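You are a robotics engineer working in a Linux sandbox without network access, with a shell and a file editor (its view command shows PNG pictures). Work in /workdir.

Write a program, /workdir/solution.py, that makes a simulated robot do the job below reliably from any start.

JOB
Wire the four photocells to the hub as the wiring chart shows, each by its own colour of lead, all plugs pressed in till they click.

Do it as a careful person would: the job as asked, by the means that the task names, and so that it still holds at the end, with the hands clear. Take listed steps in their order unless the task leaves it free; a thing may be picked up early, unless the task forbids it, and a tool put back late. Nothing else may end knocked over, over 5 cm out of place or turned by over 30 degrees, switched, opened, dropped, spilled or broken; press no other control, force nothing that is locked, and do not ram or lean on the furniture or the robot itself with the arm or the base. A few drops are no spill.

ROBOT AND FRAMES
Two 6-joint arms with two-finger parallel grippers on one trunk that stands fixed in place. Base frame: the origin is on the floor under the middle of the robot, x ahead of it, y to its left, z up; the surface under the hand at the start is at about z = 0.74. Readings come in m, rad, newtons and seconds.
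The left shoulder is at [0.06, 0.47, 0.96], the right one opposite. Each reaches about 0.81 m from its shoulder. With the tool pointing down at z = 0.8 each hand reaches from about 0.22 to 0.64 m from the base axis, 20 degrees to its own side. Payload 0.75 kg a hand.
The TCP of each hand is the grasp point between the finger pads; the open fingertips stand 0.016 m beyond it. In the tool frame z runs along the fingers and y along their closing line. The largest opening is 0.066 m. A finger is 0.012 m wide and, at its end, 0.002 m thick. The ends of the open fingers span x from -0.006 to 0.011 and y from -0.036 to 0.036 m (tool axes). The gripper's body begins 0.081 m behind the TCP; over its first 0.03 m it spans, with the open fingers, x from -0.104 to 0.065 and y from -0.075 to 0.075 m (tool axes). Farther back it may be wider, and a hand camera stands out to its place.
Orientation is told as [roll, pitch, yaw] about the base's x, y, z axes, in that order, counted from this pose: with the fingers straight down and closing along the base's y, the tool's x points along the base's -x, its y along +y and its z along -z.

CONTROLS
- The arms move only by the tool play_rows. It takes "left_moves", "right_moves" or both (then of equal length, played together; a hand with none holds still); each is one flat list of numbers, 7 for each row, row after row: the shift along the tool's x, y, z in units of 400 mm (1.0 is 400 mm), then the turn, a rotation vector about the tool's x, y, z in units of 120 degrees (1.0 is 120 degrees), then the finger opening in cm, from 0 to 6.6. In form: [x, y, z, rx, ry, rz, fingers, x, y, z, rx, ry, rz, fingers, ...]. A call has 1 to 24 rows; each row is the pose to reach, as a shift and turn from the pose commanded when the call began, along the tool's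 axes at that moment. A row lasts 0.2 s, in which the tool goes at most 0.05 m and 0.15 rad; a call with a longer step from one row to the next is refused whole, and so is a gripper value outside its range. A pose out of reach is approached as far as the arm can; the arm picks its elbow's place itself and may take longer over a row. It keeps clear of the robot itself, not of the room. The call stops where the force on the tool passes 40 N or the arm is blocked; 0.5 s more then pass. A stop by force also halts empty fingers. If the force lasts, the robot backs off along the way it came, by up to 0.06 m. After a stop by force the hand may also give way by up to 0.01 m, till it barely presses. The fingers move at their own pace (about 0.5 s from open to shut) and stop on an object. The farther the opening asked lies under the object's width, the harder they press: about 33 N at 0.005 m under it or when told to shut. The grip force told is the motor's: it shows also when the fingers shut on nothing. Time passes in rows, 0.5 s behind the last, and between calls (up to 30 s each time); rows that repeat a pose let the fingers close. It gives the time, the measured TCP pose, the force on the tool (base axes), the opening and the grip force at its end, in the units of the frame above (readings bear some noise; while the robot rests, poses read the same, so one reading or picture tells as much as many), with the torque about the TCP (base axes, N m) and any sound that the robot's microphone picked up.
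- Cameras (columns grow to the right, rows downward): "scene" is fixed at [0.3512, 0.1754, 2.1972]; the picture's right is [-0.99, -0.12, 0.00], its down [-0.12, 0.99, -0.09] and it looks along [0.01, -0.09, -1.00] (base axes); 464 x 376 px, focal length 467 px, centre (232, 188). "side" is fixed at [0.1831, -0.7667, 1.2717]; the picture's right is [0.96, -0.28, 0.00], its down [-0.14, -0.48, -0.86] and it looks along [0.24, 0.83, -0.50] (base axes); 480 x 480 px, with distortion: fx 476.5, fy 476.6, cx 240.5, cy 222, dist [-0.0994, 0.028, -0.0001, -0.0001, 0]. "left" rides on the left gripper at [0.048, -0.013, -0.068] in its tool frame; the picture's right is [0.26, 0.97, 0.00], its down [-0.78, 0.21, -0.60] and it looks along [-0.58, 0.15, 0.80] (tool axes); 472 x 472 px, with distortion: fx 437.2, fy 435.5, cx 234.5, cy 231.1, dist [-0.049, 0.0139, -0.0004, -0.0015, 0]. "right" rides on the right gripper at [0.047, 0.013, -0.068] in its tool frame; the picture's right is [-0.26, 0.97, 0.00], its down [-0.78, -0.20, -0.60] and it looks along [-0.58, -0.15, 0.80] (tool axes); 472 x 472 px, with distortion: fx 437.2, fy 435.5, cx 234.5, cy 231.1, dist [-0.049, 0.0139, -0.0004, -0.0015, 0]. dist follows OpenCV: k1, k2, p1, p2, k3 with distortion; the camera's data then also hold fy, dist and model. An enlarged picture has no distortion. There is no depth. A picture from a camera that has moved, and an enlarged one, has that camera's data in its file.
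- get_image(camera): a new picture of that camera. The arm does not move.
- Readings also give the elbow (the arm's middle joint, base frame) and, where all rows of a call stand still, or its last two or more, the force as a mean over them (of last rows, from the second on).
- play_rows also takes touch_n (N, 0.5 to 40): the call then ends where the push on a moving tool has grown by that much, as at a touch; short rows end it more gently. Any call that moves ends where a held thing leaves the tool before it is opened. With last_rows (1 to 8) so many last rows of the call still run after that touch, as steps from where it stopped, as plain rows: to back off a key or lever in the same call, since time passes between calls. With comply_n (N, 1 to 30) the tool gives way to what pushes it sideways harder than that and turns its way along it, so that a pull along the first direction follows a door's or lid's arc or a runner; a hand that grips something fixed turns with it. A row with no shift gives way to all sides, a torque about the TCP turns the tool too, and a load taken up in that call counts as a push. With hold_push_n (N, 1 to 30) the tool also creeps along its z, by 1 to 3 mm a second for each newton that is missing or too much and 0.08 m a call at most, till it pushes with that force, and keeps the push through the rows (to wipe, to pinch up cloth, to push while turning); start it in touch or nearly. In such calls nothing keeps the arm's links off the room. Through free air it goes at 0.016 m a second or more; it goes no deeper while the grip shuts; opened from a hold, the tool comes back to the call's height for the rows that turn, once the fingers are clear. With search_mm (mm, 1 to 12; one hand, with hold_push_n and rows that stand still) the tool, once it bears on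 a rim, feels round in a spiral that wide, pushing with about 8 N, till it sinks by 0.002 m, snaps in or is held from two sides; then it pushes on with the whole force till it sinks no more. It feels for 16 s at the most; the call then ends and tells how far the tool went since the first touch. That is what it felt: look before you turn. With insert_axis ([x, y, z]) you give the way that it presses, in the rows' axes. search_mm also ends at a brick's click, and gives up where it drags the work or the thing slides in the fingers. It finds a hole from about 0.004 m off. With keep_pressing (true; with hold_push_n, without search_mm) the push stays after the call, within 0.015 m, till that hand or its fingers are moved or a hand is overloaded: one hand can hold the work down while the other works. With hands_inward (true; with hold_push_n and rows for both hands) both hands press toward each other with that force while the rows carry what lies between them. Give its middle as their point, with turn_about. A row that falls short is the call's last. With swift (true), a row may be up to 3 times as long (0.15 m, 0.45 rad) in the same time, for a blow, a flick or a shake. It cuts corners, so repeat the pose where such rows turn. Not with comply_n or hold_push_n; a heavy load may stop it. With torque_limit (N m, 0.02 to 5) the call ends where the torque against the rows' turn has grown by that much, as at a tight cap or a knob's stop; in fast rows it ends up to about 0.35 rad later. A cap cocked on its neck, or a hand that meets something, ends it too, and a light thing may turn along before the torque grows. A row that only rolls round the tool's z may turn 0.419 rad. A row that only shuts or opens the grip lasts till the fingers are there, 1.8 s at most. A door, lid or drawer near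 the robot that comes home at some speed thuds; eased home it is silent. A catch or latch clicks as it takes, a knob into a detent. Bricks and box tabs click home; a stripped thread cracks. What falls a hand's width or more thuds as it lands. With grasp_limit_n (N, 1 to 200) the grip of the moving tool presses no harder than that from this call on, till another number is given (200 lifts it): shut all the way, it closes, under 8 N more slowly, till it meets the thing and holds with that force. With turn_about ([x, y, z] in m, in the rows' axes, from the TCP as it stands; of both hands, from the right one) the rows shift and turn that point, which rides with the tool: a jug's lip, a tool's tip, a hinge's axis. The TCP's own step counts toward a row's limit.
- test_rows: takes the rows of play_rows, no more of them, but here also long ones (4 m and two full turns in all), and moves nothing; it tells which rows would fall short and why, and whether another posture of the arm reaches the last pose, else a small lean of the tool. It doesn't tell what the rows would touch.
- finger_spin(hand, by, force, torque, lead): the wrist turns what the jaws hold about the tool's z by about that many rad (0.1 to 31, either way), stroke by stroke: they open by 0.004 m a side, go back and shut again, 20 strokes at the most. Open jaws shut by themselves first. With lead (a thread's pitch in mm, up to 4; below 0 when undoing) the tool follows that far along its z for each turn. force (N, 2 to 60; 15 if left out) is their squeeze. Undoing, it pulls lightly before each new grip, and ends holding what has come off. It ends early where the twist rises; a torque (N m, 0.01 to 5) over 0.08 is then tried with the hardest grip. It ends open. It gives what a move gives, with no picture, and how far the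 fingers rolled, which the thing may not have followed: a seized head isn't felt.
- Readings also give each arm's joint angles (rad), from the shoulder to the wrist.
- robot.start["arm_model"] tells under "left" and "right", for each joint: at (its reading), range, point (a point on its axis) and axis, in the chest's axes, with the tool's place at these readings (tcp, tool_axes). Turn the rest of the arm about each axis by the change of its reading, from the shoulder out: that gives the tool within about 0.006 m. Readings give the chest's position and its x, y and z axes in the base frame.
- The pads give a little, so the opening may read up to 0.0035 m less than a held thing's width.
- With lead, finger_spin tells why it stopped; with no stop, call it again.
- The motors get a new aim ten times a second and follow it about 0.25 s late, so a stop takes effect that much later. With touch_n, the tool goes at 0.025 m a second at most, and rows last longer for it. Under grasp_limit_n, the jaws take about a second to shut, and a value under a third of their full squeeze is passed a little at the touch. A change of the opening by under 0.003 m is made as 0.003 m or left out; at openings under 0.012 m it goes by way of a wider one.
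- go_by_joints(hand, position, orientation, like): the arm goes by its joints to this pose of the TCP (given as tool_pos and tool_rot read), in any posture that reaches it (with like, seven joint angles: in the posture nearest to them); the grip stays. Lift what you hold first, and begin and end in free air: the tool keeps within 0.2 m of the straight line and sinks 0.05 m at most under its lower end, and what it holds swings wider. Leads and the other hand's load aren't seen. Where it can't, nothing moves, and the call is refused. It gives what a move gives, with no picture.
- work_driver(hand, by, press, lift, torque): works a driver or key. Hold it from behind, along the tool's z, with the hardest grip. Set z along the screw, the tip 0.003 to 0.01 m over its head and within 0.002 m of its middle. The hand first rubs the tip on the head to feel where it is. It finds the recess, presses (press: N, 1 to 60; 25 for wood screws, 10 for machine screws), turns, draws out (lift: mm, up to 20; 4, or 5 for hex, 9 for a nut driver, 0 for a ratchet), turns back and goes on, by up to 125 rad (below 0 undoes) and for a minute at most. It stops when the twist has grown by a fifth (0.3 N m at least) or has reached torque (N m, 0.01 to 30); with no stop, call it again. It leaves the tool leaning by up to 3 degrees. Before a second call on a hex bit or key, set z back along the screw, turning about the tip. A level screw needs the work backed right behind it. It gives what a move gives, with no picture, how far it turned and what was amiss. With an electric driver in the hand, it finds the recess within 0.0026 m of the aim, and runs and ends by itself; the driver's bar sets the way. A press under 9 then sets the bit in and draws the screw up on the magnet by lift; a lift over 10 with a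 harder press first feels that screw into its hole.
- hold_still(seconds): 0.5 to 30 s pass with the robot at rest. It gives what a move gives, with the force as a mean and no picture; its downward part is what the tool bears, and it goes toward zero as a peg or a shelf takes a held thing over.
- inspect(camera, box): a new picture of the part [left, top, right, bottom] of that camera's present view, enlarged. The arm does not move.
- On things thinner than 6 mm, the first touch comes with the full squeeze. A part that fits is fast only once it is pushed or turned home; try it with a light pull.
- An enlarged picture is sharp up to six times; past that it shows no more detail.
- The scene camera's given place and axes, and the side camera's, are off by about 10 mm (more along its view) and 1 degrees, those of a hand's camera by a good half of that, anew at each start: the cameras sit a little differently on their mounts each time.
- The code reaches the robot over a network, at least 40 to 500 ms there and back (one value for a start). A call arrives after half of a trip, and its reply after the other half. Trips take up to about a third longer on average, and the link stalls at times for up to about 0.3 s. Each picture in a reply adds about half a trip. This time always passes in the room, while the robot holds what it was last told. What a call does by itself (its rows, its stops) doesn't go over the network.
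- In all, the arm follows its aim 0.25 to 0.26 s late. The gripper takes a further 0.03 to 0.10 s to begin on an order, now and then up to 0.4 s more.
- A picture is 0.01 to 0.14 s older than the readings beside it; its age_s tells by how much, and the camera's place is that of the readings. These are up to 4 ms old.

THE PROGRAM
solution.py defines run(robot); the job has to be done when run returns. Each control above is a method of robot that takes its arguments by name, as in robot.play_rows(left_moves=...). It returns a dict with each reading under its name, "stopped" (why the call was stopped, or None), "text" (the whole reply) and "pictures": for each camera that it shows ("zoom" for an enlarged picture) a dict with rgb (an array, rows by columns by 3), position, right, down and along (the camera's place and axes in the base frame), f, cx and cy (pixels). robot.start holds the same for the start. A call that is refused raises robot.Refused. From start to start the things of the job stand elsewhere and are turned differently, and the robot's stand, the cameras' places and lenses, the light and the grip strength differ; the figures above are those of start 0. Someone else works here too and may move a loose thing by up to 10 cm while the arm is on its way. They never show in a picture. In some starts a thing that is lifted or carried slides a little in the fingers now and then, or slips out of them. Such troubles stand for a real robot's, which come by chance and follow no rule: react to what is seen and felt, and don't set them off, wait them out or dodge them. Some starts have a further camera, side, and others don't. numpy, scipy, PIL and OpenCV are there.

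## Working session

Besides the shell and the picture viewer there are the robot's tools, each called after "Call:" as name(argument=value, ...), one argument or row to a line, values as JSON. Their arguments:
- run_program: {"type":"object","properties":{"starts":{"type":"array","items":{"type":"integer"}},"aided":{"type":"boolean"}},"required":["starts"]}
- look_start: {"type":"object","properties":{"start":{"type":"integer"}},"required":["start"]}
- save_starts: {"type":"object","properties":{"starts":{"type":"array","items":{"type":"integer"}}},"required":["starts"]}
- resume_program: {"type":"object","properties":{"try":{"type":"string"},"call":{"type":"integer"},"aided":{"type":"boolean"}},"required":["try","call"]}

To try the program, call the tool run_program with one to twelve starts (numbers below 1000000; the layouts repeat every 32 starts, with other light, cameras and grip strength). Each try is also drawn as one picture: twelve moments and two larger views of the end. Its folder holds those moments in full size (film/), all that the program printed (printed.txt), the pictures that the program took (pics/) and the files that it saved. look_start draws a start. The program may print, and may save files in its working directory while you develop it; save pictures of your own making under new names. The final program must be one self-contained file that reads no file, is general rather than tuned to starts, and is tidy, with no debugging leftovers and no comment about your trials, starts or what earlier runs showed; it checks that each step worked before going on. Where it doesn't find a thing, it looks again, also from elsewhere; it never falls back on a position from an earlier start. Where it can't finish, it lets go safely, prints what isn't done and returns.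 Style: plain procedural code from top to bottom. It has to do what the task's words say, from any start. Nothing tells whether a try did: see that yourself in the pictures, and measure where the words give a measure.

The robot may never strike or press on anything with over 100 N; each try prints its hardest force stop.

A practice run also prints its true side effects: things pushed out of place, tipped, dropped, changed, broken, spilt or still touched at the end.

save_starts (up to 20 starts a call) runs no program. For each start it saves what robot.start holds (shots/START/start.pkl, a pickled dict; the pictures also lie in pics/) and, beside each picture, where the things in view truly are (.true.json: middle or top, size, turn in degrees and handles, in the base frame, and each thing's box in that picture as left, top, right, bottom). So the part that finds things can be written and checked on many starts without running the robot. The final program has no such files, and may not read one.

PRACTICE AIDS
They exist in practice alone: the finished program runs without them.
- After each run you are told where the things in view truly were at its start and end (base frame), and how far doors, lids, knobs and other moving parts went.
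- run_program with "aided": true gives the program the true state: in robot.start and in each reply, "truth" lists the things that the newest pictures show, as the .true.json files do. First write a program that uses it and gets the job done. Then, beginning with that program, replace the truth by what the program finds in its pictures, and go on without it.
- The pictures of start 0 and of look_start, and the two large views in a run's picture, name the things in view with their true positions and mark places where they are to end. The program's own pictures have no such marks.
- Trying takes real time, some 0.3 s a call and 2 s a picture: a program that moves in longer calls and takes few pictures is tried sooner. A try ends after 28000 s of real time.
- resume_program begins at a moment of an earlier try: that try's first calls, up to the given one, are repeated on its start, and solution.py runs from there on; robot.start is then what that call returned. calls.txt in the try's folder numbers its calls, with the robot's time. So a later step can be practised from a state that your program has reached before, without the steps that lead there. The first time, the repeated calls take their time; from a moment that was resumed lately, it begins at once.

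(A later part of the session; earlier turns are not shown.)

```bash
cd /workdir && cat src/65_room.py
```

```text
# ---------------------------------------------------------------- room for the hand

def box_points(low, high, spacing=0.012):
    return grid(*[np.linspace(a, b, int((b - a) / spacing) + 2) for a, b in zip(low, high)])


# The gripper without its fingers, in the tool frame: rail, motor and wrist, bracket.
GRIPPER = np.r_[box_points([-0.026, -0.075, -0.111], [0.026, 0.075, -0.081]),
                box_points([-0.03, -0.035, -0.22], [0.03, 0.035, -0.111], 0.025),
                box_points([-0.1045, -0.021, -0.115], [-0.03, 0.021, -0.0957], 0.015)]
BRACKET = np.array([-0.1045, 0, -0.0957])
CAMERA_BODY = box_points([-0.012, -0.012, -0.022], [0.012, 0.012, 0])

# Hub, photocells with their rail, and plate, as boxes in the rig's frame.
RIG_BOXES = [([-0.034, -0.125, 0], [0.015, 0.125, 0.027]), ([-0.008, -0.103, 0], [0.008, 0.103, 0.038]),
             ([0.098, -0.15, 0], [0.158, 0.15, 0.05]), ([-0.048, -0.154, -0.008], [0.16, 0.154, 0])] + [
    ([x - 0.009, y - 0.009, 0], [x + 0.009, y + 0.009, z]) for x, y, z in CELLS]
PLATFORM = ([-0.5, -0.7, 0.77], [0.187, 0.7, 0.832])


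def hand_points(hand, opening):
    """Points all over a hand, in the tool frame."""
    fingers = [[x, s * (opening / 2 + 0.002 + 0.446 * min(back, 0.05) * out), 0.016 - back]
               for back in np.arange(0, 0.09, 0.01) for s in (1, -1) for out in (0, 1)
               for x in (-0.002 - 0.351 * back, 0.008 + 0.2 * back)]
    return np.r_[GRIPPER, apply(known.mount[hand], CAMERA_BODY), fingers]


def box_distance(points, low, high):
    beyond = np.maximum(low - points, points - high)
    return np.min(np.linalg.norm(np.maximum(beyond, 0), axis=-1) + np.minimum(beyond.max(-1), 0))


def clearance_from_rig(points, plugged=()):
    if known.rig is None:
        return np.inf
    boxes = RIG_BOXES + [(SOCKETS[name] - [0.006, 0.006, 0], SOCKETS[name] + [0.006, 0.006, 0.048]) for name in plugged]
    on_rig = apply(inverse(known.rig), points)
    return min(box_distance(on_rig, *box) for box in boxes)


def clearance_from_chart(points):
    return np.inf if known.chart is None else box_distance(apply(inverse(known.chart), points), *CHART_BOX)


def clearance(points, plugged=()):
    """The least distance of points from the rig, the plugs in it, the chart and the robot's platform."""
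    return min(clearance_from_rig(points, plugged), clearance_from_chart(points), box_distance(points, *PLATFORM))


def over_rig(hand):
    """Whether a hand's fingers are over the rig or close beside it."""
    return clearance_from_rig(tool(hand)[None, :3, 3] * [1, 1, 0] + PLATE_Z * UP) < 0.08


def hands_gap(poses):
    """The least distance between the two hands at these poses."""
    left, right = [apply(poses[hand], hand_points(hand, known.opening[hand])) for hand in SIDE]
    return KDTree(left).query(right)[0].min()


def ease(hand, T, opening, plugged=()):
    """How well a pose suits the arm and the room: below 0 it won't do, 1 is ample."""
    margin = -strain(hand, T) / 0.35
    if margin < 0:
        return margin
    return min(margin, 1, (clearance(apply(T, hand_points(hand, opening)), plugged) - 0.003) / 0.012)


# ---------------------------------------------------------------- poses for taking and plugging

FINGERTIPS = np.array([[-0.002, 0, 0.016], [0.008, 0, 0.016]])
HANDOVER = np.array([0.32, 0, 0.975])
PRESSES = (4, 8, 11, 14, 17, 20, 22, 24, 26)  # newtons; under more, a plug slides in the fingers

# A lead is held by a plug, by its neck (the cord just behind a plug) or anywhere on its cord.
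# For each: how far behind the place's middle, how far past it the fingertips reach, and the fingers' lean.
GRIPS = {"plug": (0.004, 0.008, np.radians(38.5)),
         "neck": (0, 0.012, np.radians(15)),
         "cord": (0, 0.012, np.radians(15))}
# The leans that may be used on the table, the best first.
LEANS = {"plug": np.radians([34, 28]), "neck": np.radians([15, 0, 30]), "cord": np.radians([15, 0, 30])}


def grasp_pose(place, axis, R, depth):
    """The tool pose with axes R in which the fingertips reach that deep past a place on a plug or cord."""
    inward = unit(R[:, 2] - (R[:, 2] @ axis) * axis)
    corner = max(FINGERTIPS @ R.T, key=lambda c: c @ inward)
    return pose(R, place + depth * inward - corner)


def is_raised(place):
    return place[2, 3] > PLATE_Z


def lying_grasp(place, grip, lean):
    """The tool pose for a lying plug or cord, with the camera on the side to which its z points."""
    axis = place[:3, 2]
    R = aim(np.arctan2(-axis[1], -axis[0]), np.pi / 2 + lean)
    depth = min(0.008, clearance_from_rig(place[None, :3, 3])) if is_raised(place) else place[2, 3] - TABLE_Z
    return grasp_pose(place[:3, 3] - GRIPS[grip][0] * axis, axis, R, depth)


def neck_over(plug):
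    """Where the cord runs upright over a hanging plug; a kink, from which a plug hangs askew, is to lie below."""
    askew = np.clip((angle_between(plug[:3, 2], -UP) - 0.2) / 0.4, 0, 1)
    return frame_along(-UP, plug[:3, 3] + (NECK + 0.03 * askew) * UP - 0.02 * plug[:3, 2] * [1, 1, 0])


def hanging_grasp(place, heading, grip):
    """The tool pose for a plug or a neck whose z points more or less down."""
    behind, depth, lean = GRIPS[grip]
    axis = place[:3, 2]
    R = swing(-UP, axis) @ aim(heading, lean)
    R = R @ about_y(min(0, np.radians(56) + np.arcsin(R[2, 2])))
    if -np.arcsin(R[2, 2]) > np.radians(41):  # the bracket would meet the cord: let it pass beside it
        forward, left, _ = about_z(np.arctan2(R[1, 2], R[0, 2])).T
        aside = R @ BRACKET @ left
        R = turn(-np.copysign(max(0, 0.038 - abs(aside)), aside) / 0.14 * forward) @ R
    return grasp_pose(place[:3, 3] - behind * axis, axis, R, depth)


USUAL_HOLD = inverse(hanging_grasp(frame_along(-UP), 0, "plug")) @ frame_along(-UP)


def upright_pose(held, tip, heading):
    """The tool pose in which the held plug points down with its tip at a place."""
    R = aim(heading, np.pi / 2 - np.arctan2(held[0, 2], held[2, 2]))
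    R = swing(R @ held[:3, 2], -UP) @ R
    return pose(R, tip - R @ apply(held, PLUG_TIP * UP))


def best_heading(hand, rate, inward=0.6):
    """The heading that rates best, with a liking for one turned that far inward, and its rating."""
    rated = [(heading, rate(heading)) for heading in np.radians(np.arange(-110, 111, 5))]
    return max(rated, key=lambda r: r[1] - 0.2 * abs(r[0] + inward * SIDE[hand]))


def room_to_press(hand, held, home, opening, plugged):
    """How well a pose suits pressing the held plug home (as ease tells).

    To press, the arm is asked well past that pose, and it won't be asked into the robot's own platform.
    """
    q = joints_for(hand, home) - known.offsets[hand]
    asked = tool_at(hand, q + PRESSES[-1] * per_newton(hand, q, apply(held, PLUG_TIP * UP)))
    return min(ease(hand, home, opening, plugged),
               0.5 + box_distance(apply(asked, hand_points(hand, opening)), *PLATFORM) / 0.025)


def plug_in_heading(hand, socket, held, plugged):
    """The best heading for pressing a held plug into a socket, with the camera clear of cords, and its rating."""
    def rate(heading):
        home = upright_pose(held, socket_place(socket) - 0.01 * UP, heading)
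        camera = apply(home, line_of_sight[0])
        return min(room_to_press(hand, held, home, 0.024, plugged), -strain(hand, shifted(home, 0.1 * UP)) / 0.25,
                   clearance(apply(home, line_of_sight), plugged) / 0.012,
                   (joints_for(hand, home)[2] - 0.8) / 0.6,  # a stretched arm presses askew
                   *[0.3 + 7 * np.hypot(*(camera - socket_place(name))[:2]) for name in plugged])

    line_of_sight = np.linspace(known.mount[hand][:3, 3], apply(held, -0.01 * UP), 12)[:-3]
    return best_heading(hand, rate)


def carrying_pose(hand, place):
    """The tool pose in which a hand holds a lead out at a place for the other hand."""
    def at(heading):
        return pose(aim(heading, GRIPS["neck"][2]), place)

    bearing = abs(np.arctan2(*(place - shoulder(hand))[1::-1]))
    return at(best_heading(hand, lambda h: min(1, -strain(hand, at(h)) / 0.35), max(1.2, bearing + 0.35))[0])


def escort_pose(hand, plugging, lean):
    """The pose for the hand that holds one end while the other hand, at a pose, holds the other end's plug.

    It keeps ahead of that hand, lean off the vertical, so that the cord can't catch behind the gripper.
    """
    plug, heading = apply(plugging, known.held[other(hand)][:3, 3]), np.arctan2(*plugging[1::-1, 2])
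    poses = {aside: carrying_pose(hand, plug + 0.28 * about_z(heading + aside * SIDE[hand]) @ about_y(lean) @ UP)
             for aside in np.radians([0, 20, 40, 60, 80])}
    wish = np.clip(np.radians(60) + heading * -SIDE[hand], 0.3, 1.0)
    return poses[max(poses, key=lambda aside: min(0.6, ease(hand, poses[aside], 0)) - 0.3 * abs(aside - wish))]
```

```bash
cd /workdir && cat src/70_steps.py
```

```text
# ---------------------------------------------------------------- taking hold of leads

ABOVE_CORDS = 1.06  # a cord that is plugged in at both ends can't be lifted higher
SHEDDING = [(0.12, 0, 0), (-0.06, 0, 1.2), (0.04, 0.09, 0.3), (0.04, -0.09, 0.3)]  # ahead, left, dip


def rise(hand, z):
    """Go straight up to a height. Over the rig the hand feels its way, and shakes off a cord that holds it back."""
    def goal():
        return shifted(tool(hand), (z - tool(hand)[2, 3]) * UP)

    if tool(hand)[2, 3] > z - 0.03:
        return
    if not (over_rig(hand) and (known.seated or known.grip[hand] == "cord")):
        move(hand, goal())
    elif not feel_toward({hand: goal()}):
        camera, heading = known.mount[hand][:3, 3], np.arctan2(*tool(hand)[1::-1, 2])
        slack = apply(tool(hand), camera) - 0.03 * UP
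        for ahead, left, dip in SHEDDING:
            R = aim(heading, dip)
            T = pose(R, slack + about_z(heading) @ [ahead, left, 0] - R @ camera)
            if ease(hand, T, known.opening[hand], known.seated) > 0:
                move_by(hand, (slack - apply(tool(hand), camera)) * UP, 0.01)
                feel_toward({hand: T})
                z = max(z, tool(hand)[2, 3] + 0.08)
                if feel_toward({hand: goal()}):
                    return
        raise Trouble(f"a cord holds the {hand} hand back")


def backed_off(T, back, up=0.0):
    return shifted(T, up * UP - back * T[:3, 2])


def park(hand):
    rise(hand, ABOVE_CORDS if over_rig(hand) else 0.98)
    known.opening[hand] = OPEN
    move(hand, park_pose(hand))


def let_go(hand, opening=0.03):
    """Open the fingers and draw them off the lead: back, or straight up where they are low among the cords."""
    known.grip[hand] = None
    set_fingers(hand, opening)
    if over_rig(hand) and tool(hand)[2, 3] < 0.93:
        rise(hand, ABOVE_CORDS)
    else:
        move(hand, backed_off(tool(hand), 0.07), 0.02)


def check_grip(hand):
    """Make sure that a hand still has what it took."""
    log("grip", hand, known.grip[hand], 1e3 * width(hand), known.last[hand + "_grip_force"])  #D
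    if known.grip[hand] and width(hand) < EMPTY:
        known.grip[hand] = None
        raise Trouble(f"the {hand} hand has lost the lead")
    if known.grip[hand] and width(hand) > 0.0145:
        known.grip[hand] = None
        raise Trouble(f"the {hand} hand has caught more than one lead's end")
    if known.grip[hand] == "plug" and width(hand) < 0.009:
        known.grip[hand] = "cord"
        raise Trouble(f"the {hand} hand holds the cord instead of the plug")


def note_grip(hand, thing, grip):
    """Note how a hand has shut on a plug or cord, which the fingers bring to the middle between them."""
    seen = inverse(tool(hand)) @ thing
    known.grip[hand] = grip
    known.held[hand] = frame_along(seen[:3, 2] * [1, 0, 1], seen[:3, 3] * [1, 0, 1])
    check_grip(hand)


def close_on(hand, thing, grip):
    set_fingers(hand, 0)
    note_grip(hand, thing, grip)


def places_to_hold(view, colour):
    """(grip, frame, how good) for the places at which a lead that lies in a view could be held."""
    plugs = [T for T in lying_plugs(view, colour) if clearance(T[None, :3, 3]) > 0.01]
    cords = [T for T in lying_cords(view, colour, 1) if clearance(T[None, :3, 3]) > 0.004]
    cords = [T for T, free in zip(cords, uncrowded(view, colour, cords, BESIDE_CORD)) if free]
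    places = []
    for plug in plugs:  # of a lead that crosses another, the end that is far from it comes away best
        merit = 1 - 5 * max(0, 0.09 - distance_from_others(view, colour, apply(plug, -NECK * UP)))
        free = uncrowded(view, colour, [plug], BESIDE_PLUG)[0]
        neck = neck_of(view, colour, plug, cords)
        places += [("plug", plug, merit if free else merit - 2)] + ([] if neck is None else [("neck", neck, merit)])
    for T in cords[::3]:
        from_end = min([np.linalg.norm(T[:3, 3] - plug[:3, 3]) for plug in plugs], default=0.1)
        places += [("cord", frame_along(s * T[:3, 2], T[:3, 3]), -4 * from_end) for s in (1, -1)]
    return places


def places_on_rig(colour):
    """The same for a lead that has fallen on the rig, which the hands look at from all round."""
    above, views = scene_view(apply(known.rig, [0.05, 0, 0]), 0.55), []
    for hand in SIDE:
        for heading, dip in ((0.1, 1.4), (0.5, 1.85), (0.8, 1.57), (1.3, 1.57)):
            R = aim(-heading * SIDE[hand], dip)
            T = pose(R, apply(known.rig, [0.05, 0.05 * SIDE[hand], 0.04]) - R @ apply(known.mount[hand], 0.38 * UP))
            if ease(hand, T, OPEN) > 0:
                move(hand, T)
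                views.append(hand_view(hand))
        park(hand)
    VIEWS.append([above] + views)  #D
    cords = [T for T in raised_cords(above, views, colour)
             if clearance_from_rig(T[None, :3, 3]) > 0.006 and clearance_from_chart(T[None, :3, 3]) > 0.025]
    return [("cord", frame_along(s * T[:3, 2], T[:3, 3]), free - abs(T[2, 2]))
            for T, free in zip(cords, uncrowded(above, colour, cords, BESIDE_CORD)) for s in (1, -1)]


def ways_to_pick(places, wanted):
    """The ways to pick a lead up at some places; wanted tells what each (hand, grip) is worth."""
    ways = []
    for grip, place, merit in places:
        for hand in SIDE:
            for lean in LEANS[grip] if (hand, grip) in wanted else []:
                grasp = lying_grasp(place, grip, lean)
                room = min(ease(hand, shifted(grasp, 0.008 * is_raised(place) * UP), 0.026, known.seated),
                           -strain(hand, shifted(grasp, 0.1 * UP)) / 0.2)
                if room > 0.1:
                    rating = min(room, 0.6) + merit + wanted[hand, grip] - abs(lean - LEANS[grip][0])
                    ways.append(SimpleNamespace(rating=rating, hand=hand, grip=grip, place=place, grasp=grasp))
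                if room > 0.6:
                    break
    return ways


def table_views():
    return [scene_view(np.array([0.4, y, TABLE_Z]), 0.55) for y in (0.42, 0, -0.42)]


def find_lead(colour, wanted):
    """The best way to pick up a lead, or None. The scene camera looks first, then the hands' cameras."""
    def fresh_ways(places):
        return [way for way in ways_to_pick(places, wanted) if 2 > sum(
            np.linalg.norm(way.grasp[:3, 3] - place) < 0.03 for place in known.tried[colour])]

    ways = [way for view in table_views() for way in fresh_ways(places_to_hold(view, colour))]
    if not ways and any(grip == "cord" for _, grip in wanted):
        ways = fresh_ways(places_on_rig(colour))
    for hand in SIDE:
        if not ways:
            for x, y in ((0.36, 0.55), (0.22, 0.55), (0.22, 0.3), (0.36, 0.3), (0.24, 0.06)):
                move(hand, pose(aim(-0.3 * SIDE[hand], 1.85), [x, y * SIDE[hand], 1.0]))
                ways += fresh_ways(places_to_hold(hand_view(hand), colour))
            park(hand)
    return max(ways, key=lambda way: way.rating, default=None)


def look_closer(colour, planned, wanted):
    """The way to pick a lead off the table, near a planned one, as the hand's own camera shows it."""
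    hand = planned.hand
    above = shifted(planned.grasp, 0.04 * planned.place[:3, 2] * (planned.grip != "plug") + 0.09 * UP)
    move(hand, shifted(above, 0.1 * UP))
    move(hand, above)
    ways = ways_to_pick(places_to_hold(hand_view(hand), colour), {key: wanted[key] for key in wanted if key[0] == hand})
    if not ways:
        raise Trouble(f"the {colour} lead is no longer where it was")
    return max(ways, key=lambda way: way.rating - 5 * np.linalg.norm(way.place[:3, 2:] - planned.place[:3, 2:]))


def pick_up(colour, way, wanted):
    """Take a lying lead and lift it."""
    hand = way.hand
    known.tried[colour].append(way.grasp[:3, 3])
    log("pick", hand, way.grip, way.place[:3, 3], way.place[:3, 2], way.rating)  #D
    known.opening[hand] = OPEN
    if is_raised(way.place):
        move(hand, shifted(way.grasp, (0.99 - way.grasp[2, 3]) * UP))
        set_fingers(hand, 0.022)
    else:
        way = look_closer(colour, way, wanted)
    log("pick", hand, way.grip, way.place[:3, 3], way.place[:3, 2], way.rating)  #D
    known.opening[hand] = 0.028 if way.grip == "plug" else 0.022
    move(hand, shifted(way.grasp, 0.07 * UP))
    settle(hand, shifted(way.grasp, 0.016 * UP), 0.002, 3)
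    move(hand, way.grasp, 0.005)
    log("pick error", tool(hand)[:3, 3] - way.grasp[:3, 3], known.last[hand + "_ft_force"])  #D
    if known.last[hand + "_ft_force"][2] < 5:  # the fingertips don't touch yet
        move(hand, shifted(way.grasp, -0.002 * UP), 0.005)
    if tool(hand)[2, 3] > way.grasp[2, 3] + 0.007:
        raise Trouble(f"the {hand} hand does not get down to the {colour} lead")
    snap(hand, tag="to pick")  #D
    close_on(hand, way.place, way.grip)
    move_by(hand, 0.06 * UP, 0.015)
    snap(hand, tag="picked")  #D
    rise(hand, 0.96)
    check_grip(hand)


def lift_off_rig(hand):
    """Lift a lead all the way where it may be hooked on the rig or under its cords. If it stays hooked, let it go."""
    rise(hand, 0.96)
    start = tool(hand)
    if over_rig(hand) and (known.seated or known.grip[hand] == "cord") and start[2, 3] < 1.2:
        try:
            feel_toward({hand: carrying_pose(hand, np.minimum(start[:3, 3], [0.4, 1, 2]))})
            rise(hand, 1.28)
        except Trouble:
            move(hand, start)
            let_go(hand)
            raise


def hanger_on(holder, colour):
    """Hold a lead high over the table. Returns the colour of a second lead that moves along with it, or None."""
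    hand, place, views = other(holder), np.array([0.35, 0.33 * SIDE[holder], 1.34]), []
    loose = [name for name in COLOURS if name not in (colour, *known.seated.values())]
    if not loose:
        return None
    lift_off_rig(holder)
    carry(holder, carrying_pose(holder, np.array([0.35, tool(holder)[1, 3], place[2]])))
    for ahead in (0.07, 0):
        carry(holder, carrying_pose(holder, place + [ahead, 0, 0]))
        settle(hand, pose(aim(1.35 * SIDE[holder], 0.63), [0.3, 0.1 * SIDE[hand], 1.07]), 0.007)
        views.append(hand_view(hand))
    check_grip(holder)
    return next((name for name in loose if has_moved(views, name)), None)


def room_to_take(hand, plug, heading, holding):
    """How well a hand can take a plug that hangs under the other hand at a pose (as ease tells)."""
    grasp = hanging_grasp(plug, heading, "plug")
    return min(hands_gap({hand: grasp, other(hand): holding}) / 0.025,
               *[ease(hand, backed_off(grasp, back), OPEN, known.seated) for back in (0, 0.1)])


def wait_for_plug(hand, plug, reach, holding):
    """Put an empty hand where it sees all within reach of an expected plug. Returns its heading."""
    known.opening[hand] = OPEN
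    heading, _ = best_heading(hand, lambda h: room_to_take(hand, plug, h, holding))
    rise(hand, 0.95)
    move(hand, shifted(hanging_grasp(plug, heading, "plug"), 0.02 * UP - (0.06 + reach) * about_z(heading)[:, 0]))
    return heading


def still_plug(hand, colour, guess, reach, within):
    """Watch the plug that hangs within reach of a guess till it is still. Returns its pose, or None."""
    seen = []
    for look in range(14):
        rest(0.6)
        check_grip(other(hand))
        plug = hanging_plug(hand_view(hand), colour, guess, reach)
        if plug is not None:
            seen.append(plug)
        if len(seen) > 1 and np.linalg.norm(seen[-1][:3, 3] - seen[-2][:3, 3]) < within:
            return seen[-1]
        if look > 2 * len(seen) + 1:
            break
    return None


def take_hanging(hand, colour, plug, heading, grip):
    """Close in on a hanging plug, looking again on the way, and take it or its neck."""
    holding = tool(other(hand))
    if grip == "plug" and room_to_take(hand, plug, heading, holding) < 0.2:
        heading = wait_for_plug(hand, plug, 0.04, holding)
        log("new heading", np.degrees(heading), room_to_take(hand, plug, heading, holding))  #D
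    forward = about_z(heading)[:, 0]
    known.opening[hand] = 0.046
    for back in (0.05, 0.025, 0.025):
        facing = plug if grip == "plug" else frame_along(-UP, plug[:3, 3])
        settle(hand, shifted(hanging_grasp(facing, heading, "plug"), -back * forward), 0.003, 2)
        before, plug = plug, still_plug(hand, colour, plug, 0.035, 0.0025)
        if plug is None:
            raise Trouble(f"the hanging {colour} plug is out of sight")
        if back < 0.03 and np.linalg.norm(plug[:3, 3] - before[:3, 3]) < 0.005:
            break
    log("drop", known.grip[other(hand)], tool(other(hand))[:3, 3] - plug[:3, 3])  #D
    place = plug if grip == "plug" else neck_over(plug)
    for askew in (1, 0.6, 0.25):  # where room is short, the hand follows less of the plug's slant
        grasp = hanging_grasp(frame_along(askew * place[:3, 2] - (1 - askew) * UP, place[:3, 3]), heading, grip)
        if ease(hand, grasp, 0.046, known.seated) > -0.4 and hands_gap({hand: grasp, other(hand): holding}) > 0.012:
            break
    else:
        raise Trouble(f"the {colour} plug hangs out of reach")
    if grip == "neck":  # a bent cord may run well to one side
        known.opening[hand] = OPEN
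        move(hand, shifted(grasp, -0.03 * forward))
    for deeper in (0, 0.014, -0.012) if grip == "neck" else (known.deeper[hand],):
        settle(hand, shifted(grasp, deeper * forward), 0.0015, 3)
        snap(hand, tag="to close")  #D
        log("gap", hands_gap({name: tool(name) for name in SIDE}))  #D
        opening, known.grip[hand] = known.opening[hand], "cord"
        set_fingers(hand, 0)
        if width(hand) > EMPTY:
            break
        known.grip[hand] = None
        set_fingers(hand, opening)
    else:
        raise Trouble(f"the {hand} hand misses the hanging {colour} lead")
    note_grip(hand, plug, grip)


def turn_over(hand, place):
    """Bring a hand with a plug to a place with its camera on top, so that the cord leaves the plug downward.

    It rolls on its own side with the fingers down, where the cord can't wind round them.
    """
    inward = -np.pi / 2 * SIDE[hand]
    side, over = np.array([0.36, 0.36 * SIDE[hand], 1.19]), aim(inward + np.pi, np.pi + 0.26)
    for T in (carrying_pose(hand, side + 0.14 * UP), pose(aim(inward, 1.2), side),
              pose(aim(inward + np.pi, np.pi - 1.2), side), pose(over, side + 0.2 * UP), pose(over, place)):
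        carry(hand, T)
        TAG[0] = "turn"; scene_view(tool(hand)[:3, 3] - 0.15 * UP, 0.6); TAG[0] = ""  #D


def straighten(holder):
    """Draw the kinks out of a lead that hangs by one plug.

    The other hand shuts around the cord, which runs free in the gap behind the fingertips, and strokes down it
    till the far plug pulls at the holder.
    """
    hand, top = other(holder), HANDOVER + 0.45 * UP
    park(hand)
    turn_over(holder, top)
    around = pose(aim(-np.pi / 2 * SIDE[hand], 0), top - [0, 0.028 * SIDE[hand], 0.09])
    for back in (0.22, 0.09, 0):
        move(hand, backed_off(around, back), 0.03 if back else 0.012)
        rest(1); snap(hand, tag="around")  #D
    set_fingers(hand, 0)
    snap(hand, tag="caged")  #D
    log("caged", 1e3 * width(hand))  #D
    move(hand, shifted(around, -0.13 * UP), 0.012)
    move(holder, pose(swing(tool(holder)[:3, :3] @ known.held[holder][:3, 2], UP) @ tool(holder)[:3, :3], top))
    slack, taut = tool(holder)[2, 3], False
    while not taut and tool(hand)[2, 3] > top[2] - 0.45:
        move_by(hand, -0.012 * UP, 0.006)
        taut = tool(holder)[2, 3] < slack - 0.003
        log("comb", round(top[2] - tool(hand)[2, 3], 3), 1e3 * (slack - tool(holder)[2, 3]), 1e3 * width(hand), known.last[hand + "_ft_force"], known.last[holder + "_ft_force"])  #D
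        snap(hand, tag="comb")  #D
    move_by(hand, 0.03 * UP, 0.01)
    let_go(hand, OPEN)
    check_grip(holder)


def hang_out(hand, colour, drops):
    """The other hand holds its lead at one of these heights over this one, till a plug hangs in view.

    Returns the plug's pose, or None, and this hand's heading.
    """
    holder, expected = other(hand), frame_along(-UP, HANDOVER)
    lift_off_rig(holder)
    carry(holder, carrying_pose(holder, np.array([0.33, tool(holder)[1, 3], HANDOVER[2] + drops[0]])))
    heading = wait_for_plug(hand, expected, 0.075, tool(holder))
    for drop in drops:
        carry(holder, carrying_pose(holder, HANDOVER + [-0.02, 0.03 * SIDE[holder], drop]))
        plug = still_plug(hand, colour, expected, 0.085, 0.006)
        if plug is not None:
            break
    return plug, heading


def take_far_end(hand, colour, grip):
    """Take the far end of the lead that the other hand holds; a kinked lead is straightened first."""
    holder = other(hand)
    drops = (0.31, 0.22, 0.38) if known.grip[holder] == "cord" else (0.365, 0.29, 0.2)
    plug, heading = hang_out(hand, colour, drops)
    if known.grip[holder] == "plug" and (known.troubles or plug is None or angle_between(plug[:3, 2], -UP) > 0.45):
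        straighten(holder)
        plug, heading = hang_out(hand, colour, drops)
    if plug is None:
        park(hand)
        lay_down(holder)
        raise Trouble(f"no {colour} plug hangs in view")
    if known.grip[holder] == "neck" and tool(holder)[2, 3] - plug[2, 3] < 0.29:
        known.grip[holder] = "cord"
    take_hanging(hand, colour, plug, heading, grip)


def draw_off(hand, colour):
    """Take a lead that hangs on the one in the other hand by a plug, draw it off, and lay it down."""
    holder = other(hand)
    try:
        plug, heading = hang_out(hand, colour, (0.5, 0.4, 0.3))
        if plug is None:
            raise Trouble(f"the {colour} lead is tangled with another")
        take_hanging(hand, colour, plug, heading, "plug")
        for out, z in ((0.13, {hand: 1.27, holder: 1.48}), (0.5, {hand: 1.3, holder: 1.35})):
            goals = {name: carrying_pose(name, np.array([0.33, out * SIDE[name], z[name]])) for name in SIDE}
            if not feel_toward(goals):
                raise Trouble(f"the {colour} lead is knotted to another")
            log("apart", out, [known.last[h + "_ft_force"] for h in SIDE], [tool(h)[:3, 3] for h in SIDE])  #D
            TAG[0] = "apart"; scene_view(np.array([0.33, 0, 1.2]), 1.2); TAG[0] = ""  #D
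    except Trouble:
        let_go(hand)
        park(hand)
        lay_down(holder)
        raise
    lay_down(hand)


def turn_to_offer(hand, plug, heading):
    """How the other hand is to turn so that the plug under it is upright and this hand has room to take it."""
    now, upright = tool(other(hand)), turn_of(swing(plug[:3, 2], -UP))

    def rate(R):
        holding = pose(R @ now[:3, :3], now[:3, 3])
        turned = holding @ inverse(now) @ plug
        room = min(0.6, ease(other(hand), holding, 0, known.seated), room_to_take(hand, turned, heading, holding))
        return room - 0.7 * max(0.15, angle_between(turned[:3, 2], -UP)) - 0.1 * np.linalg.norm(turn_of(R))

    return max((about_z(yaw) @ turn(share * upright) for yaw in np.arange(-3, 4) * 0.2 for share in (0, 0.5, 1)),
               key=rate)


def take_near_end(hand, colour, socket):
    """Take the plug that hangs under the other hand, of a lead whose far end already sits in a socket.

    The cord is held out toward the robot, so that it leads away from both hands; after a trouble, more to one side.
    """
    holder, foot = other(hand), socket_place(socket) * [1, 1, 0]
    place = foot + 0.18 * unit([0.2, 0.1 * SIDE[hand] * known.troubles, 0] - foot) + HANDOVER[2] * UP
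    neck = max(NECK, np.linalg.norm(known.held[holder][:3, 3]) - 0.015)
    expected, holding = frame_along(-UP, place), carrying_pose(holder, place + neck * UP)
    heading = wait_for_plug(hand, expected, 0.05, holding)
    rise(holder, 1.0)
    move(holder, carrying_pose(holder, (foot + place) * [0.5, 0.5, 0] + 1.1 * UP))
    carry(holder, holding)
    for turns_left in (2, 1, 0):
        plug = still_plug(hand, colour, shifted(expected, 0.015 * UP), 0.075, 0.004)
        if plug is None:
            known.grip[holder] = "cord"
            raise Trouble(f"no {colour} plug hangs in view")
        R = turn_to_offer(hand, plug, heading)
        log("offer", np.degrees(heading), np.degrees(turn_of(R)).round(), room_to_take(hand, plug, heading, tool(holder)))  #D
        if not turns_left or np.allclose(R, np.eye(3)):
            break
        carry(holder, pose(R @ tool(holder)[:3, :3], tool(holder)[:3, 3]))
    take_hanging(hand, colour, plug, heading, "plug")


def put_below(hand):
    """Of two hands that hold a lead, bring this one below the other.

    They face each other all the way, so that the cord keeps off the grippers; if it catches, the other hand lets go.
    """
    apart = tool(hand)[:3, 3] - tool(other(hand))[:3, 3]
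    if apart[2] > 0:
        half = min(0.14, 0.45 * np.linalg.norm(apart))
        middle = HANDOVER + (0.375 - half) * UP
        for angle in np.radians([45, 90, 135, 160]):
            out = half * np.array([0, SIDE[hand] * np.sin(angle), np.cos(angle)])
            goals = {hand: carrying_pose(hand, middle + out), other(hand): carrying_pose(other(hand), middle - out)}
            if not feel_toward(goals):
                let_go(other(hand))
                raise Trouble("the cord has caught on a gripper")
            TAG[0] = "swap"; scene_view(middle, 0.5); TAG[0] = ""  #D


def place_to_lay(hand, socket, pickers):
    """Where to lay the plug of a lead whose other end sits in a socket, so that one of the pickers can take it."""
    def rate(plug):
        laying = min(ease(hand, shifted(laying_pose(hand, plug), z * UP), 0.03, known.seated) for z in (0, 0.12))
        grasp = lying_grasp(plug, "plug", LEANS["plug"][0])
        picking = max(ease(picker, grasp, 0.028, known.seated) for picker in pickers)
        away = plug[:3, 3] - socket_place(socket)
        return 3 * min(0.3, laying) + np.clip(picking, 0, 0.6) + 0.1 * plug[:3, 2] @ unit(away) - np.linalg.norm(away)

    span = np.arange(-0.24, 0.25, 0.04)
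    spots = socket_place(socket) * [1, 1, 0] + grid(span, span, [LYING_Z])
    return max((frame_along(direction, spot) for spot in spots for direction in level_directions(8)
                if clearance(spot[None]) > 0.035 and np.linalg.norm(spot - socket_place(socket)) < 0.29), key=rate)


def laying_pose(hand, plug):
    """The tool pose in which the end that a hand holds is just above a lying plug's pose."""
    grip = known.grip[hand]
    place = plug if grip == "plug" else shifted(plug, -NECK * plug[:3, 2])
    return shifted(lying_grasp(place, grip, LEANS[grip][0]), 0.012 * UP)


def lay_down(hand, socket=None, pickers=SIDE):
    """Lay a lead on the table: beside the rig if its other end sits in a socket, else on the hand's own side."""
    rise(hand, 0.98)
    if socket is None:
        plug = frame_along([-1, 0, 0], [0.3, 0.4 * SIDE[hand], LYING_Z])
        carry(hand, carrying_pose(hand, np.array([0.47, 0.4 * SIDE[hand], TABLE_Z + 0.42])))
    else:
        plug = place_to_lay(hand, socket, pickers)
        move(hand, shifted(laying_pose(hand, plug), 0.17 * UP), 0.02)
    log("lay", plug[:3, 3], plug[:3, 2])  #D
    for shift in (0.04 * plug[:3, 2] + 0.07 * UP, 0):  # the plug is drawn along, so that it comes to lie straight
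        move(hand, shifted(laying_pose(hand, plug), shift), 0.02)
    known.grip[hand] = None
    set_fingers(hand, 0.03)
    park(hand)


def unplug(hand, colour, socket):
    """Pull a plug out of its socket again."""
    plugged = [name for name in known.seated if name != socket]
    plug = frame_along(-UP, socket_place(socket) + PLUG_FACE * UP)
    grasp = hanging_grasp(plug, plug_in_heading(hand, socket, USUAL_HOLD, plugged)[0], "plug")
    known.opening[hand] = 0.026
    move(hand, backed_off(grasp, 0.05, 0.1))
    move(hand, backed_off(grasp, 0.04))
    move(hand, backed_off(grasp, 0.01), 0.01)
    settle(hand, grasp)
    close_on(hand, plug, "plug")
    known.grip[hand], pops = None, known.sounds["pop"]
    bear_on(hand, known.held[hand][:3, 3], -np.arange(8, 35, 2), lambda _: known.sounds["pop"] > pops)
    if known.sounds["pop"] == pops:
        raise Trouble(f"the {colour} plug does not come out of {socket}")
    known.grip[hand] = "plug"
    del known.seated[socket]
    move_by(hand, 0.03 * UP, 0.01)
```

```bash
cd /workdir && cat runs/061_start1048/printed.txt | cut -c1-200; ls runs/061_start1048/pics | grep png | tr '\n' ' ' | cut -c1-3500; echo; awk '$2>380 && $2<640' runs/061_start1048/calls.txt | tr '\n' ';' | cut -c1-5000; cat at.py tb.sh tr.sh; cat exp/job.py
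```

```text
Trying again with the blue lead: a cord holds the left hand back.
The blue lead is put down again: a cord holds the left hand back.
Trying again with the red lead: stopped in row 3 (left hand): the force on the tool passed its limit at 63 N (the readings are from after the stop); the commanded pose is now the measured one.
The red lead is put down again: a cord holds the left hand back.
Trying again with the yellow lead: stopped in row 3 (left hand): the force on the tool passed its limit at 54 N (the readings are from after the stop); the commanded pose is now the measured one.
The yellow lead is put down again: a cord holds the left hand back.
Trying again with the yellow lead: stopped in row 3 (left hand): the force on the tool passed its limit at 64 N (the readings are from after the stop); the commanded pose is now the measured one.
The yellow lead is put down again: a cord holds the left hand back.
Trying again with the red lead: stopped in row 3 (left hand): the force on the tool passed its limit at 58 N (the readings are from after the stop); the commanded pose is now the measured one.
The red lead is put down again: a cord holds the left hand back.
Trying again with the yellow lead: the right hand has lost the lead.
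The yellow lead is put down again: a cord holds the left hand back.
Trying again with the yellow lead: stopped in row 3 (left hand): the force on the tool passed its limit at 62 N (the readings are from after the stop); the commanded pose is now the measured one.
The yellow lead is put down again: a cord holds the left hand back.
Trying again with the red lead: stopped in row 4 (left hand): the force on the tool passed its limit at 51 N (the readings are from after the stop); the commanded pose is now the measured one.
Trying again with the blue lead: the blue plug does not come out of PUSHER.
Trying again with the blue lead: a cord holds the left hand back.
Not done: the yellow lead from LANE to port 5.
000_left.png 000_right.png 000_scene.png 000_side.png 002_left.png 003_right.png 006_left.png 007_right.png 009_left.png 010_right.png 011_scene.png 012_zoom.png 016_left.png 020_left.png 023_left.png 027_left.png 030_left.png 034_left.png 040_right.png 043_right.png 047_right.png 050_right.png 054_right.png 057_right.png 060_zoom.png 062_left.png 066_right.png 070_zoom.png 071_zoom.png 072_zoom.png 073_zoom.png 074_zoom.png 076_zoom.png 077_zoom.png 080_left.png 098_right.png 1001_right.png 1003_right.png 1006_right.png 1008_right.png 100_right.png 1011_right.png 1013_right.png 1031_left.png 1033_left.png 1036_left.png 1038_left.png 1041_left.png 1043_left.png 1057_right.png 1059_right.png 106_right.png 108_right.png 1103_right.png 1105_right.png 1107_right.png 1109_right.png 1111_right.png 1115_right.png 1117_right.png 1120_right.png 1123_right.png 112_right.png 1133_zoom.png 1137_zoom.png 114_right.png 1156_left.png 1158_left.png 1161_left.png 1163_left.png 1166_left.png 1168_left.png 1171_left.png 1173_left.png 1177_left.png 1179_left.png 117_right.png 1182_zoom.png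 1190_zoom.png 119_right.png 1212_zoom.png 132_zoom.png 138_zoom.png 159_left.png 161_left.png 165_left.png 167_left.png 170_left.png 172_left.png 176_zoom.png 185_zoom.png 210_zoom.png 211_zoom.png 212_zoom.png 213_zoom.png 214_zoom.png 216_zoom.png 217_zoom.png 220_left.png 237_right.png 239_right.png 245_right.png 247_right.png 250_right.png 252_right.png 255_right.png 257_right.png 269_zoom.png 273_zoom.png 290_left.png 293_left.png 296_left.png 298_left.png 301_left.png 303_left.png 308_zoom.png 316_zoom.png 356_zoom.png 357_zoom.png 358_zoom.png 359_zoom.png 360_zoom.png 361_zoom.png 364_right.png 394_zoom.png 395_zoom.png 396_zoom.png 397_zoom.png 399_zoom.png 400_zoom.png 403_right.png 433_zoom.png 434_zoom.png 435_zoom.png 436_zoom.png 437_zoom.png 438_zoom.png 442_right.png 472_zoom.png 473_zoom.png 474_zoom.png 475_zoom.png 476_zoom.png 477_zoom.png 480_right.png 513_zoom.png 514_zoom.png 515_zoom.png 516_zoom.png 517_zoom.png 518_zoom.png 521_right.png 542_zoom.png 543_zoom.png 544_zoom.png 545_zoom.png 546_zoom.png 547_zoom.png 550_right.png 587_zoom.png 588_zoom.png 589_zoom.png 590_zoom.png 591_zoom.png 592_zoom.png 595_right.png 615_left.png 617_left.png 620_left.png 622_left.png 625_left.png 628_left.png 644_right.png 646_right.png 649_right.png 651_right.png 654_right.png 656_right.png 672_left.png 674_left.png 676_left.png 716_left.png 719_left.png 721_left.png 725_left.png 727_left.png 730_left.png 732_left.png 742_zoom.png 746_zoom.png 767_right.png 769_right.png 771_right.png 774_right.png 776_right.png 778_right.png 780_right.png 783_right.png 785_right.png 789_right.png 791_right.png 794_right.png 796_right.png 800_zoom.png 808_zoom.png 827_zoom.png 828_zoom.png 829_zoom.png 830_zoom.png 831_zoom.png 832_zoom.png 833_zoom.png 835_left.png 837_left.png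 839_left.png 841_left.png 843_left.png 846_right.png 848_right.png 850_right.png 852_right.png 855_right.png 886_zoom.png 887_zoom.png 888_zoom.png 890_left.png 892_left.png 894_left.png 896_left.png 898_left.png 901_right.png 903_right.png 905_right.png 907_right.png 909_right.png 947_zoom.png 948_zoom.png 949_zoom.png 950_zoom.png 952_left.png 954_left.png 956_left.png 960_right.png 962_right.png 986_right.png 988_right.png 993_right.png 995_right.png 997_right.png 999_right.png 

207 381.7 s play_rows;208 384.7 s play_rows;209 388.2 s play_rows;210 389.4 s hold_still;211 389.6 s get_image;212 391.4 s hold_still;213 391.5 s get_image;214 393.8 s play_rows;215 395.0 s hold_still;216 395.1 s get_image;217 396.8 s hold_still;218 396.9 s get_image;219 398.3 s play_rows;220 399.5 s hold_still;221 399.6 s get_image;222 401.4 s hold_still;223 401.5 s get_image;224 403.5 s play_rows;225 404.6 s play_rows;226 405.4 s play_rows;227 406.7 s play_rows;228 413.3 s play_rows;229 414.8 s play_rows;230 419.9 s play_rows;231 425.5 s play_rows;232 428.6 s play_rows;233 428.7 s inspect;234 434.3 s play_rows;235 435.8 s play_rows;236 436.7 s play_rows;237 436.8 s inspect;238 438.0 s play_rows;239 438.9 s play_rows;240 440.3 s play_rows;241 441.5 s play_rows;242 444.4 s play_rows;243 447.2 s play_rows;244 450.1 s play_rows;245 453.0 s play_rows;246 454.7 s play_rows;247 456.1 s play_rows;248 465.7 s play_rows;249 469.9 s play_rows;250 471.9 s play_rows;251 475.0 s play_rows;252 476.2 s hold_still;253 476.4 s get_image;254 478.4 s hold_still;255 478.6 s get_image;256 480.9 s play_rows;257 482.1 s hold_still;258 482.2 s get_image;259 484.0 s hold_still;260 484.2 s get_image;261 485.7 s play_rows;262 487.0 s hold_still;263 487.1 s get_image;264 488.9 s hold_still;265 489.0 s get_image;266 490.5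 s play_rows;267 491.4 s play_rows;268 492.2 s play_rows;269 493.3 s play_rows;270 493.6 s inspect;271 495.0 s play_rows;272 496.4 s play_rows;273 502.0 s play_rows;274 503.8 s play_rows;275 505.4 s play_rows;276 506.3 s play_rows;277 506.4 s inspect;278 507.5 s play_rows;279 508.4 s play_rows;280 509.3 s play_rows;281 510.1 s play_rows;282 511.0 s play_rows;283 512.1 s play_rows;284 513.8 s play_rows;285 516.6 s play_rows;286 519.5 s play_rows;287 522.3 s play_rows;288 525.2 s play_rows;289 526.9 s play_rows;290 528.3 s play_rows;291 532.9 s play_rows;292 534.4 s play_rows;293 540.5 s play_rows;294 542.7 s play_rows;295 543.7 s play_rows;296 546.8 s play_rows;297 548.6 s play_rows;298 549.8 s hold_still;299 550.8 s play_rows;300 552.5 s play_rows;301 553.8 s play_rows;302 556.4 s play_rows;303 558.3 s play_rows;304 559.5 s hold_still;305 560.4 s play_rows;306 561.9 s play_rows;307 563.2 s play_rows;308 566.7 s play_rows;309 568.6 s play_rows;310 570.3 s play_rows;311 571.5 s play_rows;312 575.9 s play_rows;313 578.1 s play_rows;314 579.1 s play_rows;315 579.2 s inspect;316 579.5 s inspect;317 579.7 s inspect;318 583.7 s inspect;319 584.0 s inspect;320 584.2 s inspect;321 588.5 s play_rows;322 589.8 s play_rows;323 589.9 s get_image;324 591.8 s play_rows;325 593.0 s play_rows;326 594.7 s play_rows;327 595.6 s play_rows;328 596.6 s play_rows;329 598.1 s play_rows;330 604.9 s play_rows;331 610.6 s play_rows;332 616.0 s play_rows;333 616.9 s play_rows;334 630.2 s play_rows;335 633.1 s play_rows;336 636.0 s play_rows;337 637.2 s play_rows;338 638.4 s hold_still;339 639.4 s play_rows;
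# at.py COLS RUN:t0:t1[:cam/tag substring] ... -> tmp/a.png of pictures taken in those time spans
import sys
exec(open('dev.py').read())
ims=[]
for a in sys.argv[2:]:
    run,t0,t1,*sel=a.split(':'); L=logs(run)
    for i,e in enumerate(L):
        if float(t0)<=round(e['t'])<=float(t1) and (not sel or sel[0] in e['cam']+'/'+e['tag']):
            s=float(os.environ.get('S',0.6)); im=cv2.resize(np.clip(e['pic']['rgb']*float(os.environ.get('G',1.2)),0,255).astype('u1'),(int(472*s),int(472*s)),interpolation=cv2.INTER_AREA)
            cv2.putText(im,f"{run[9:]} #{i} {e['tag']} t{e['t']:.0f}",(4,im.shape[0]-6),0,.42,(255,0,255),1);ims.append(im)
mont(ims[:24],int(sys.argv[1]),'tmp/a.png')
#!/bin/sh
# tb.sh RUN : troubles of each start of a run
for d in runs/$1_start*; do printf "%s: " ${d#runs/}; grep -E "INJECT|TROUBLE|FELT|no click|boot|ALL DONE|PULLED|Error|HEARD [^Ns]" $d/trace.txt | sed -E 's/\(the readings.*//; s/; the commanded.*//; s/ STOP None//' | cut -c1-110 | tr '\n' '|'; echo; done
#!/bin/sh
# tr.sh RUN : short story of each start of a run
for d in runs/$1_start*; do echo "== $d"; grep -E "STEP|TROUBLE|CLICK|no click|boot|ALL DONE|STOP [a-zA-Z]{5}" $d/trace.txt | sed -E "s/\{'left': '?([A-Za-z]+)'?, 'right': '?([A-Za-z]+)'?\}/\1,\2/; s/\['//g; s/'\]//g; s/', '/+/g; s/\(the readings.*//; s/STEP //; s/None/-/g" | cut -c1-${W:-150} | tr '\n' '|' ; echo; done
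_run = run
def run(robot):
    try:
        _run(robot)
    except Exception as e:
        import traceback; traceback.print_exc(file=OUT); print('CRASH',repr(e))
    finally:
        dump()
```

View /workdir/runs/061_start1048/film/05_504s.png

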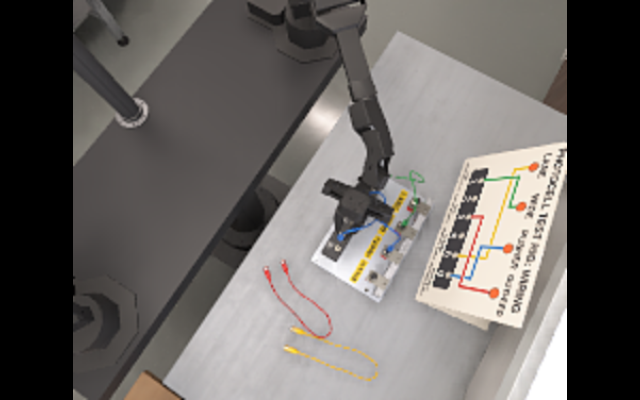

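```bash
cd /workdir && cat > mp.py <<'E'
# mp.py RUN COLS name... -> tmp/a.png from the pics/ of a run
import sys, cv2, numpy as np, os
run, cols = sys.argv[1], int(sys.argv[2]); S=int(os.environ.get('S',400)); ims=[]
for n in sys.argv[3:]:
    im=cv2.imread(f'runs/{run}/{n}' if '/' in n else f'runs/{run}/pics/{n}.png')
    h,w=im.shape[:2]; k=S/max(h,w); im=cv2.resize(im,None,fx=k,fy=k,interpolation=cv2.INTER_AREA if k<1 else cv2.INTER_CUBIC)
    c=np.zeros((S,S,3),'u1'); c[:im.shape[0],:im.shape[1]]=np.clip(im[:S,:S]*float(os.environ.get('G',1.2)),0,255)
    cv2.putText(c,n,(4,S-6),0,.5,(255,0,255),1); ims.append(c)
while len(ims)%cols: ims.append(0*ims[0])
cv2.imwrite('tmp/a.png',np.vstack([np.hstack(ims[i:i+cols]) for i in range(0,len(ims),cols)]))
E
python mp.py 061_start1048 4 290_left 293_left 298_left 303_left 308_zoom 316_zoom 356_zoom 357_zoom 394_zoom 395_zoom 433_zoom 434_zoom
```

```text
(no output)
```

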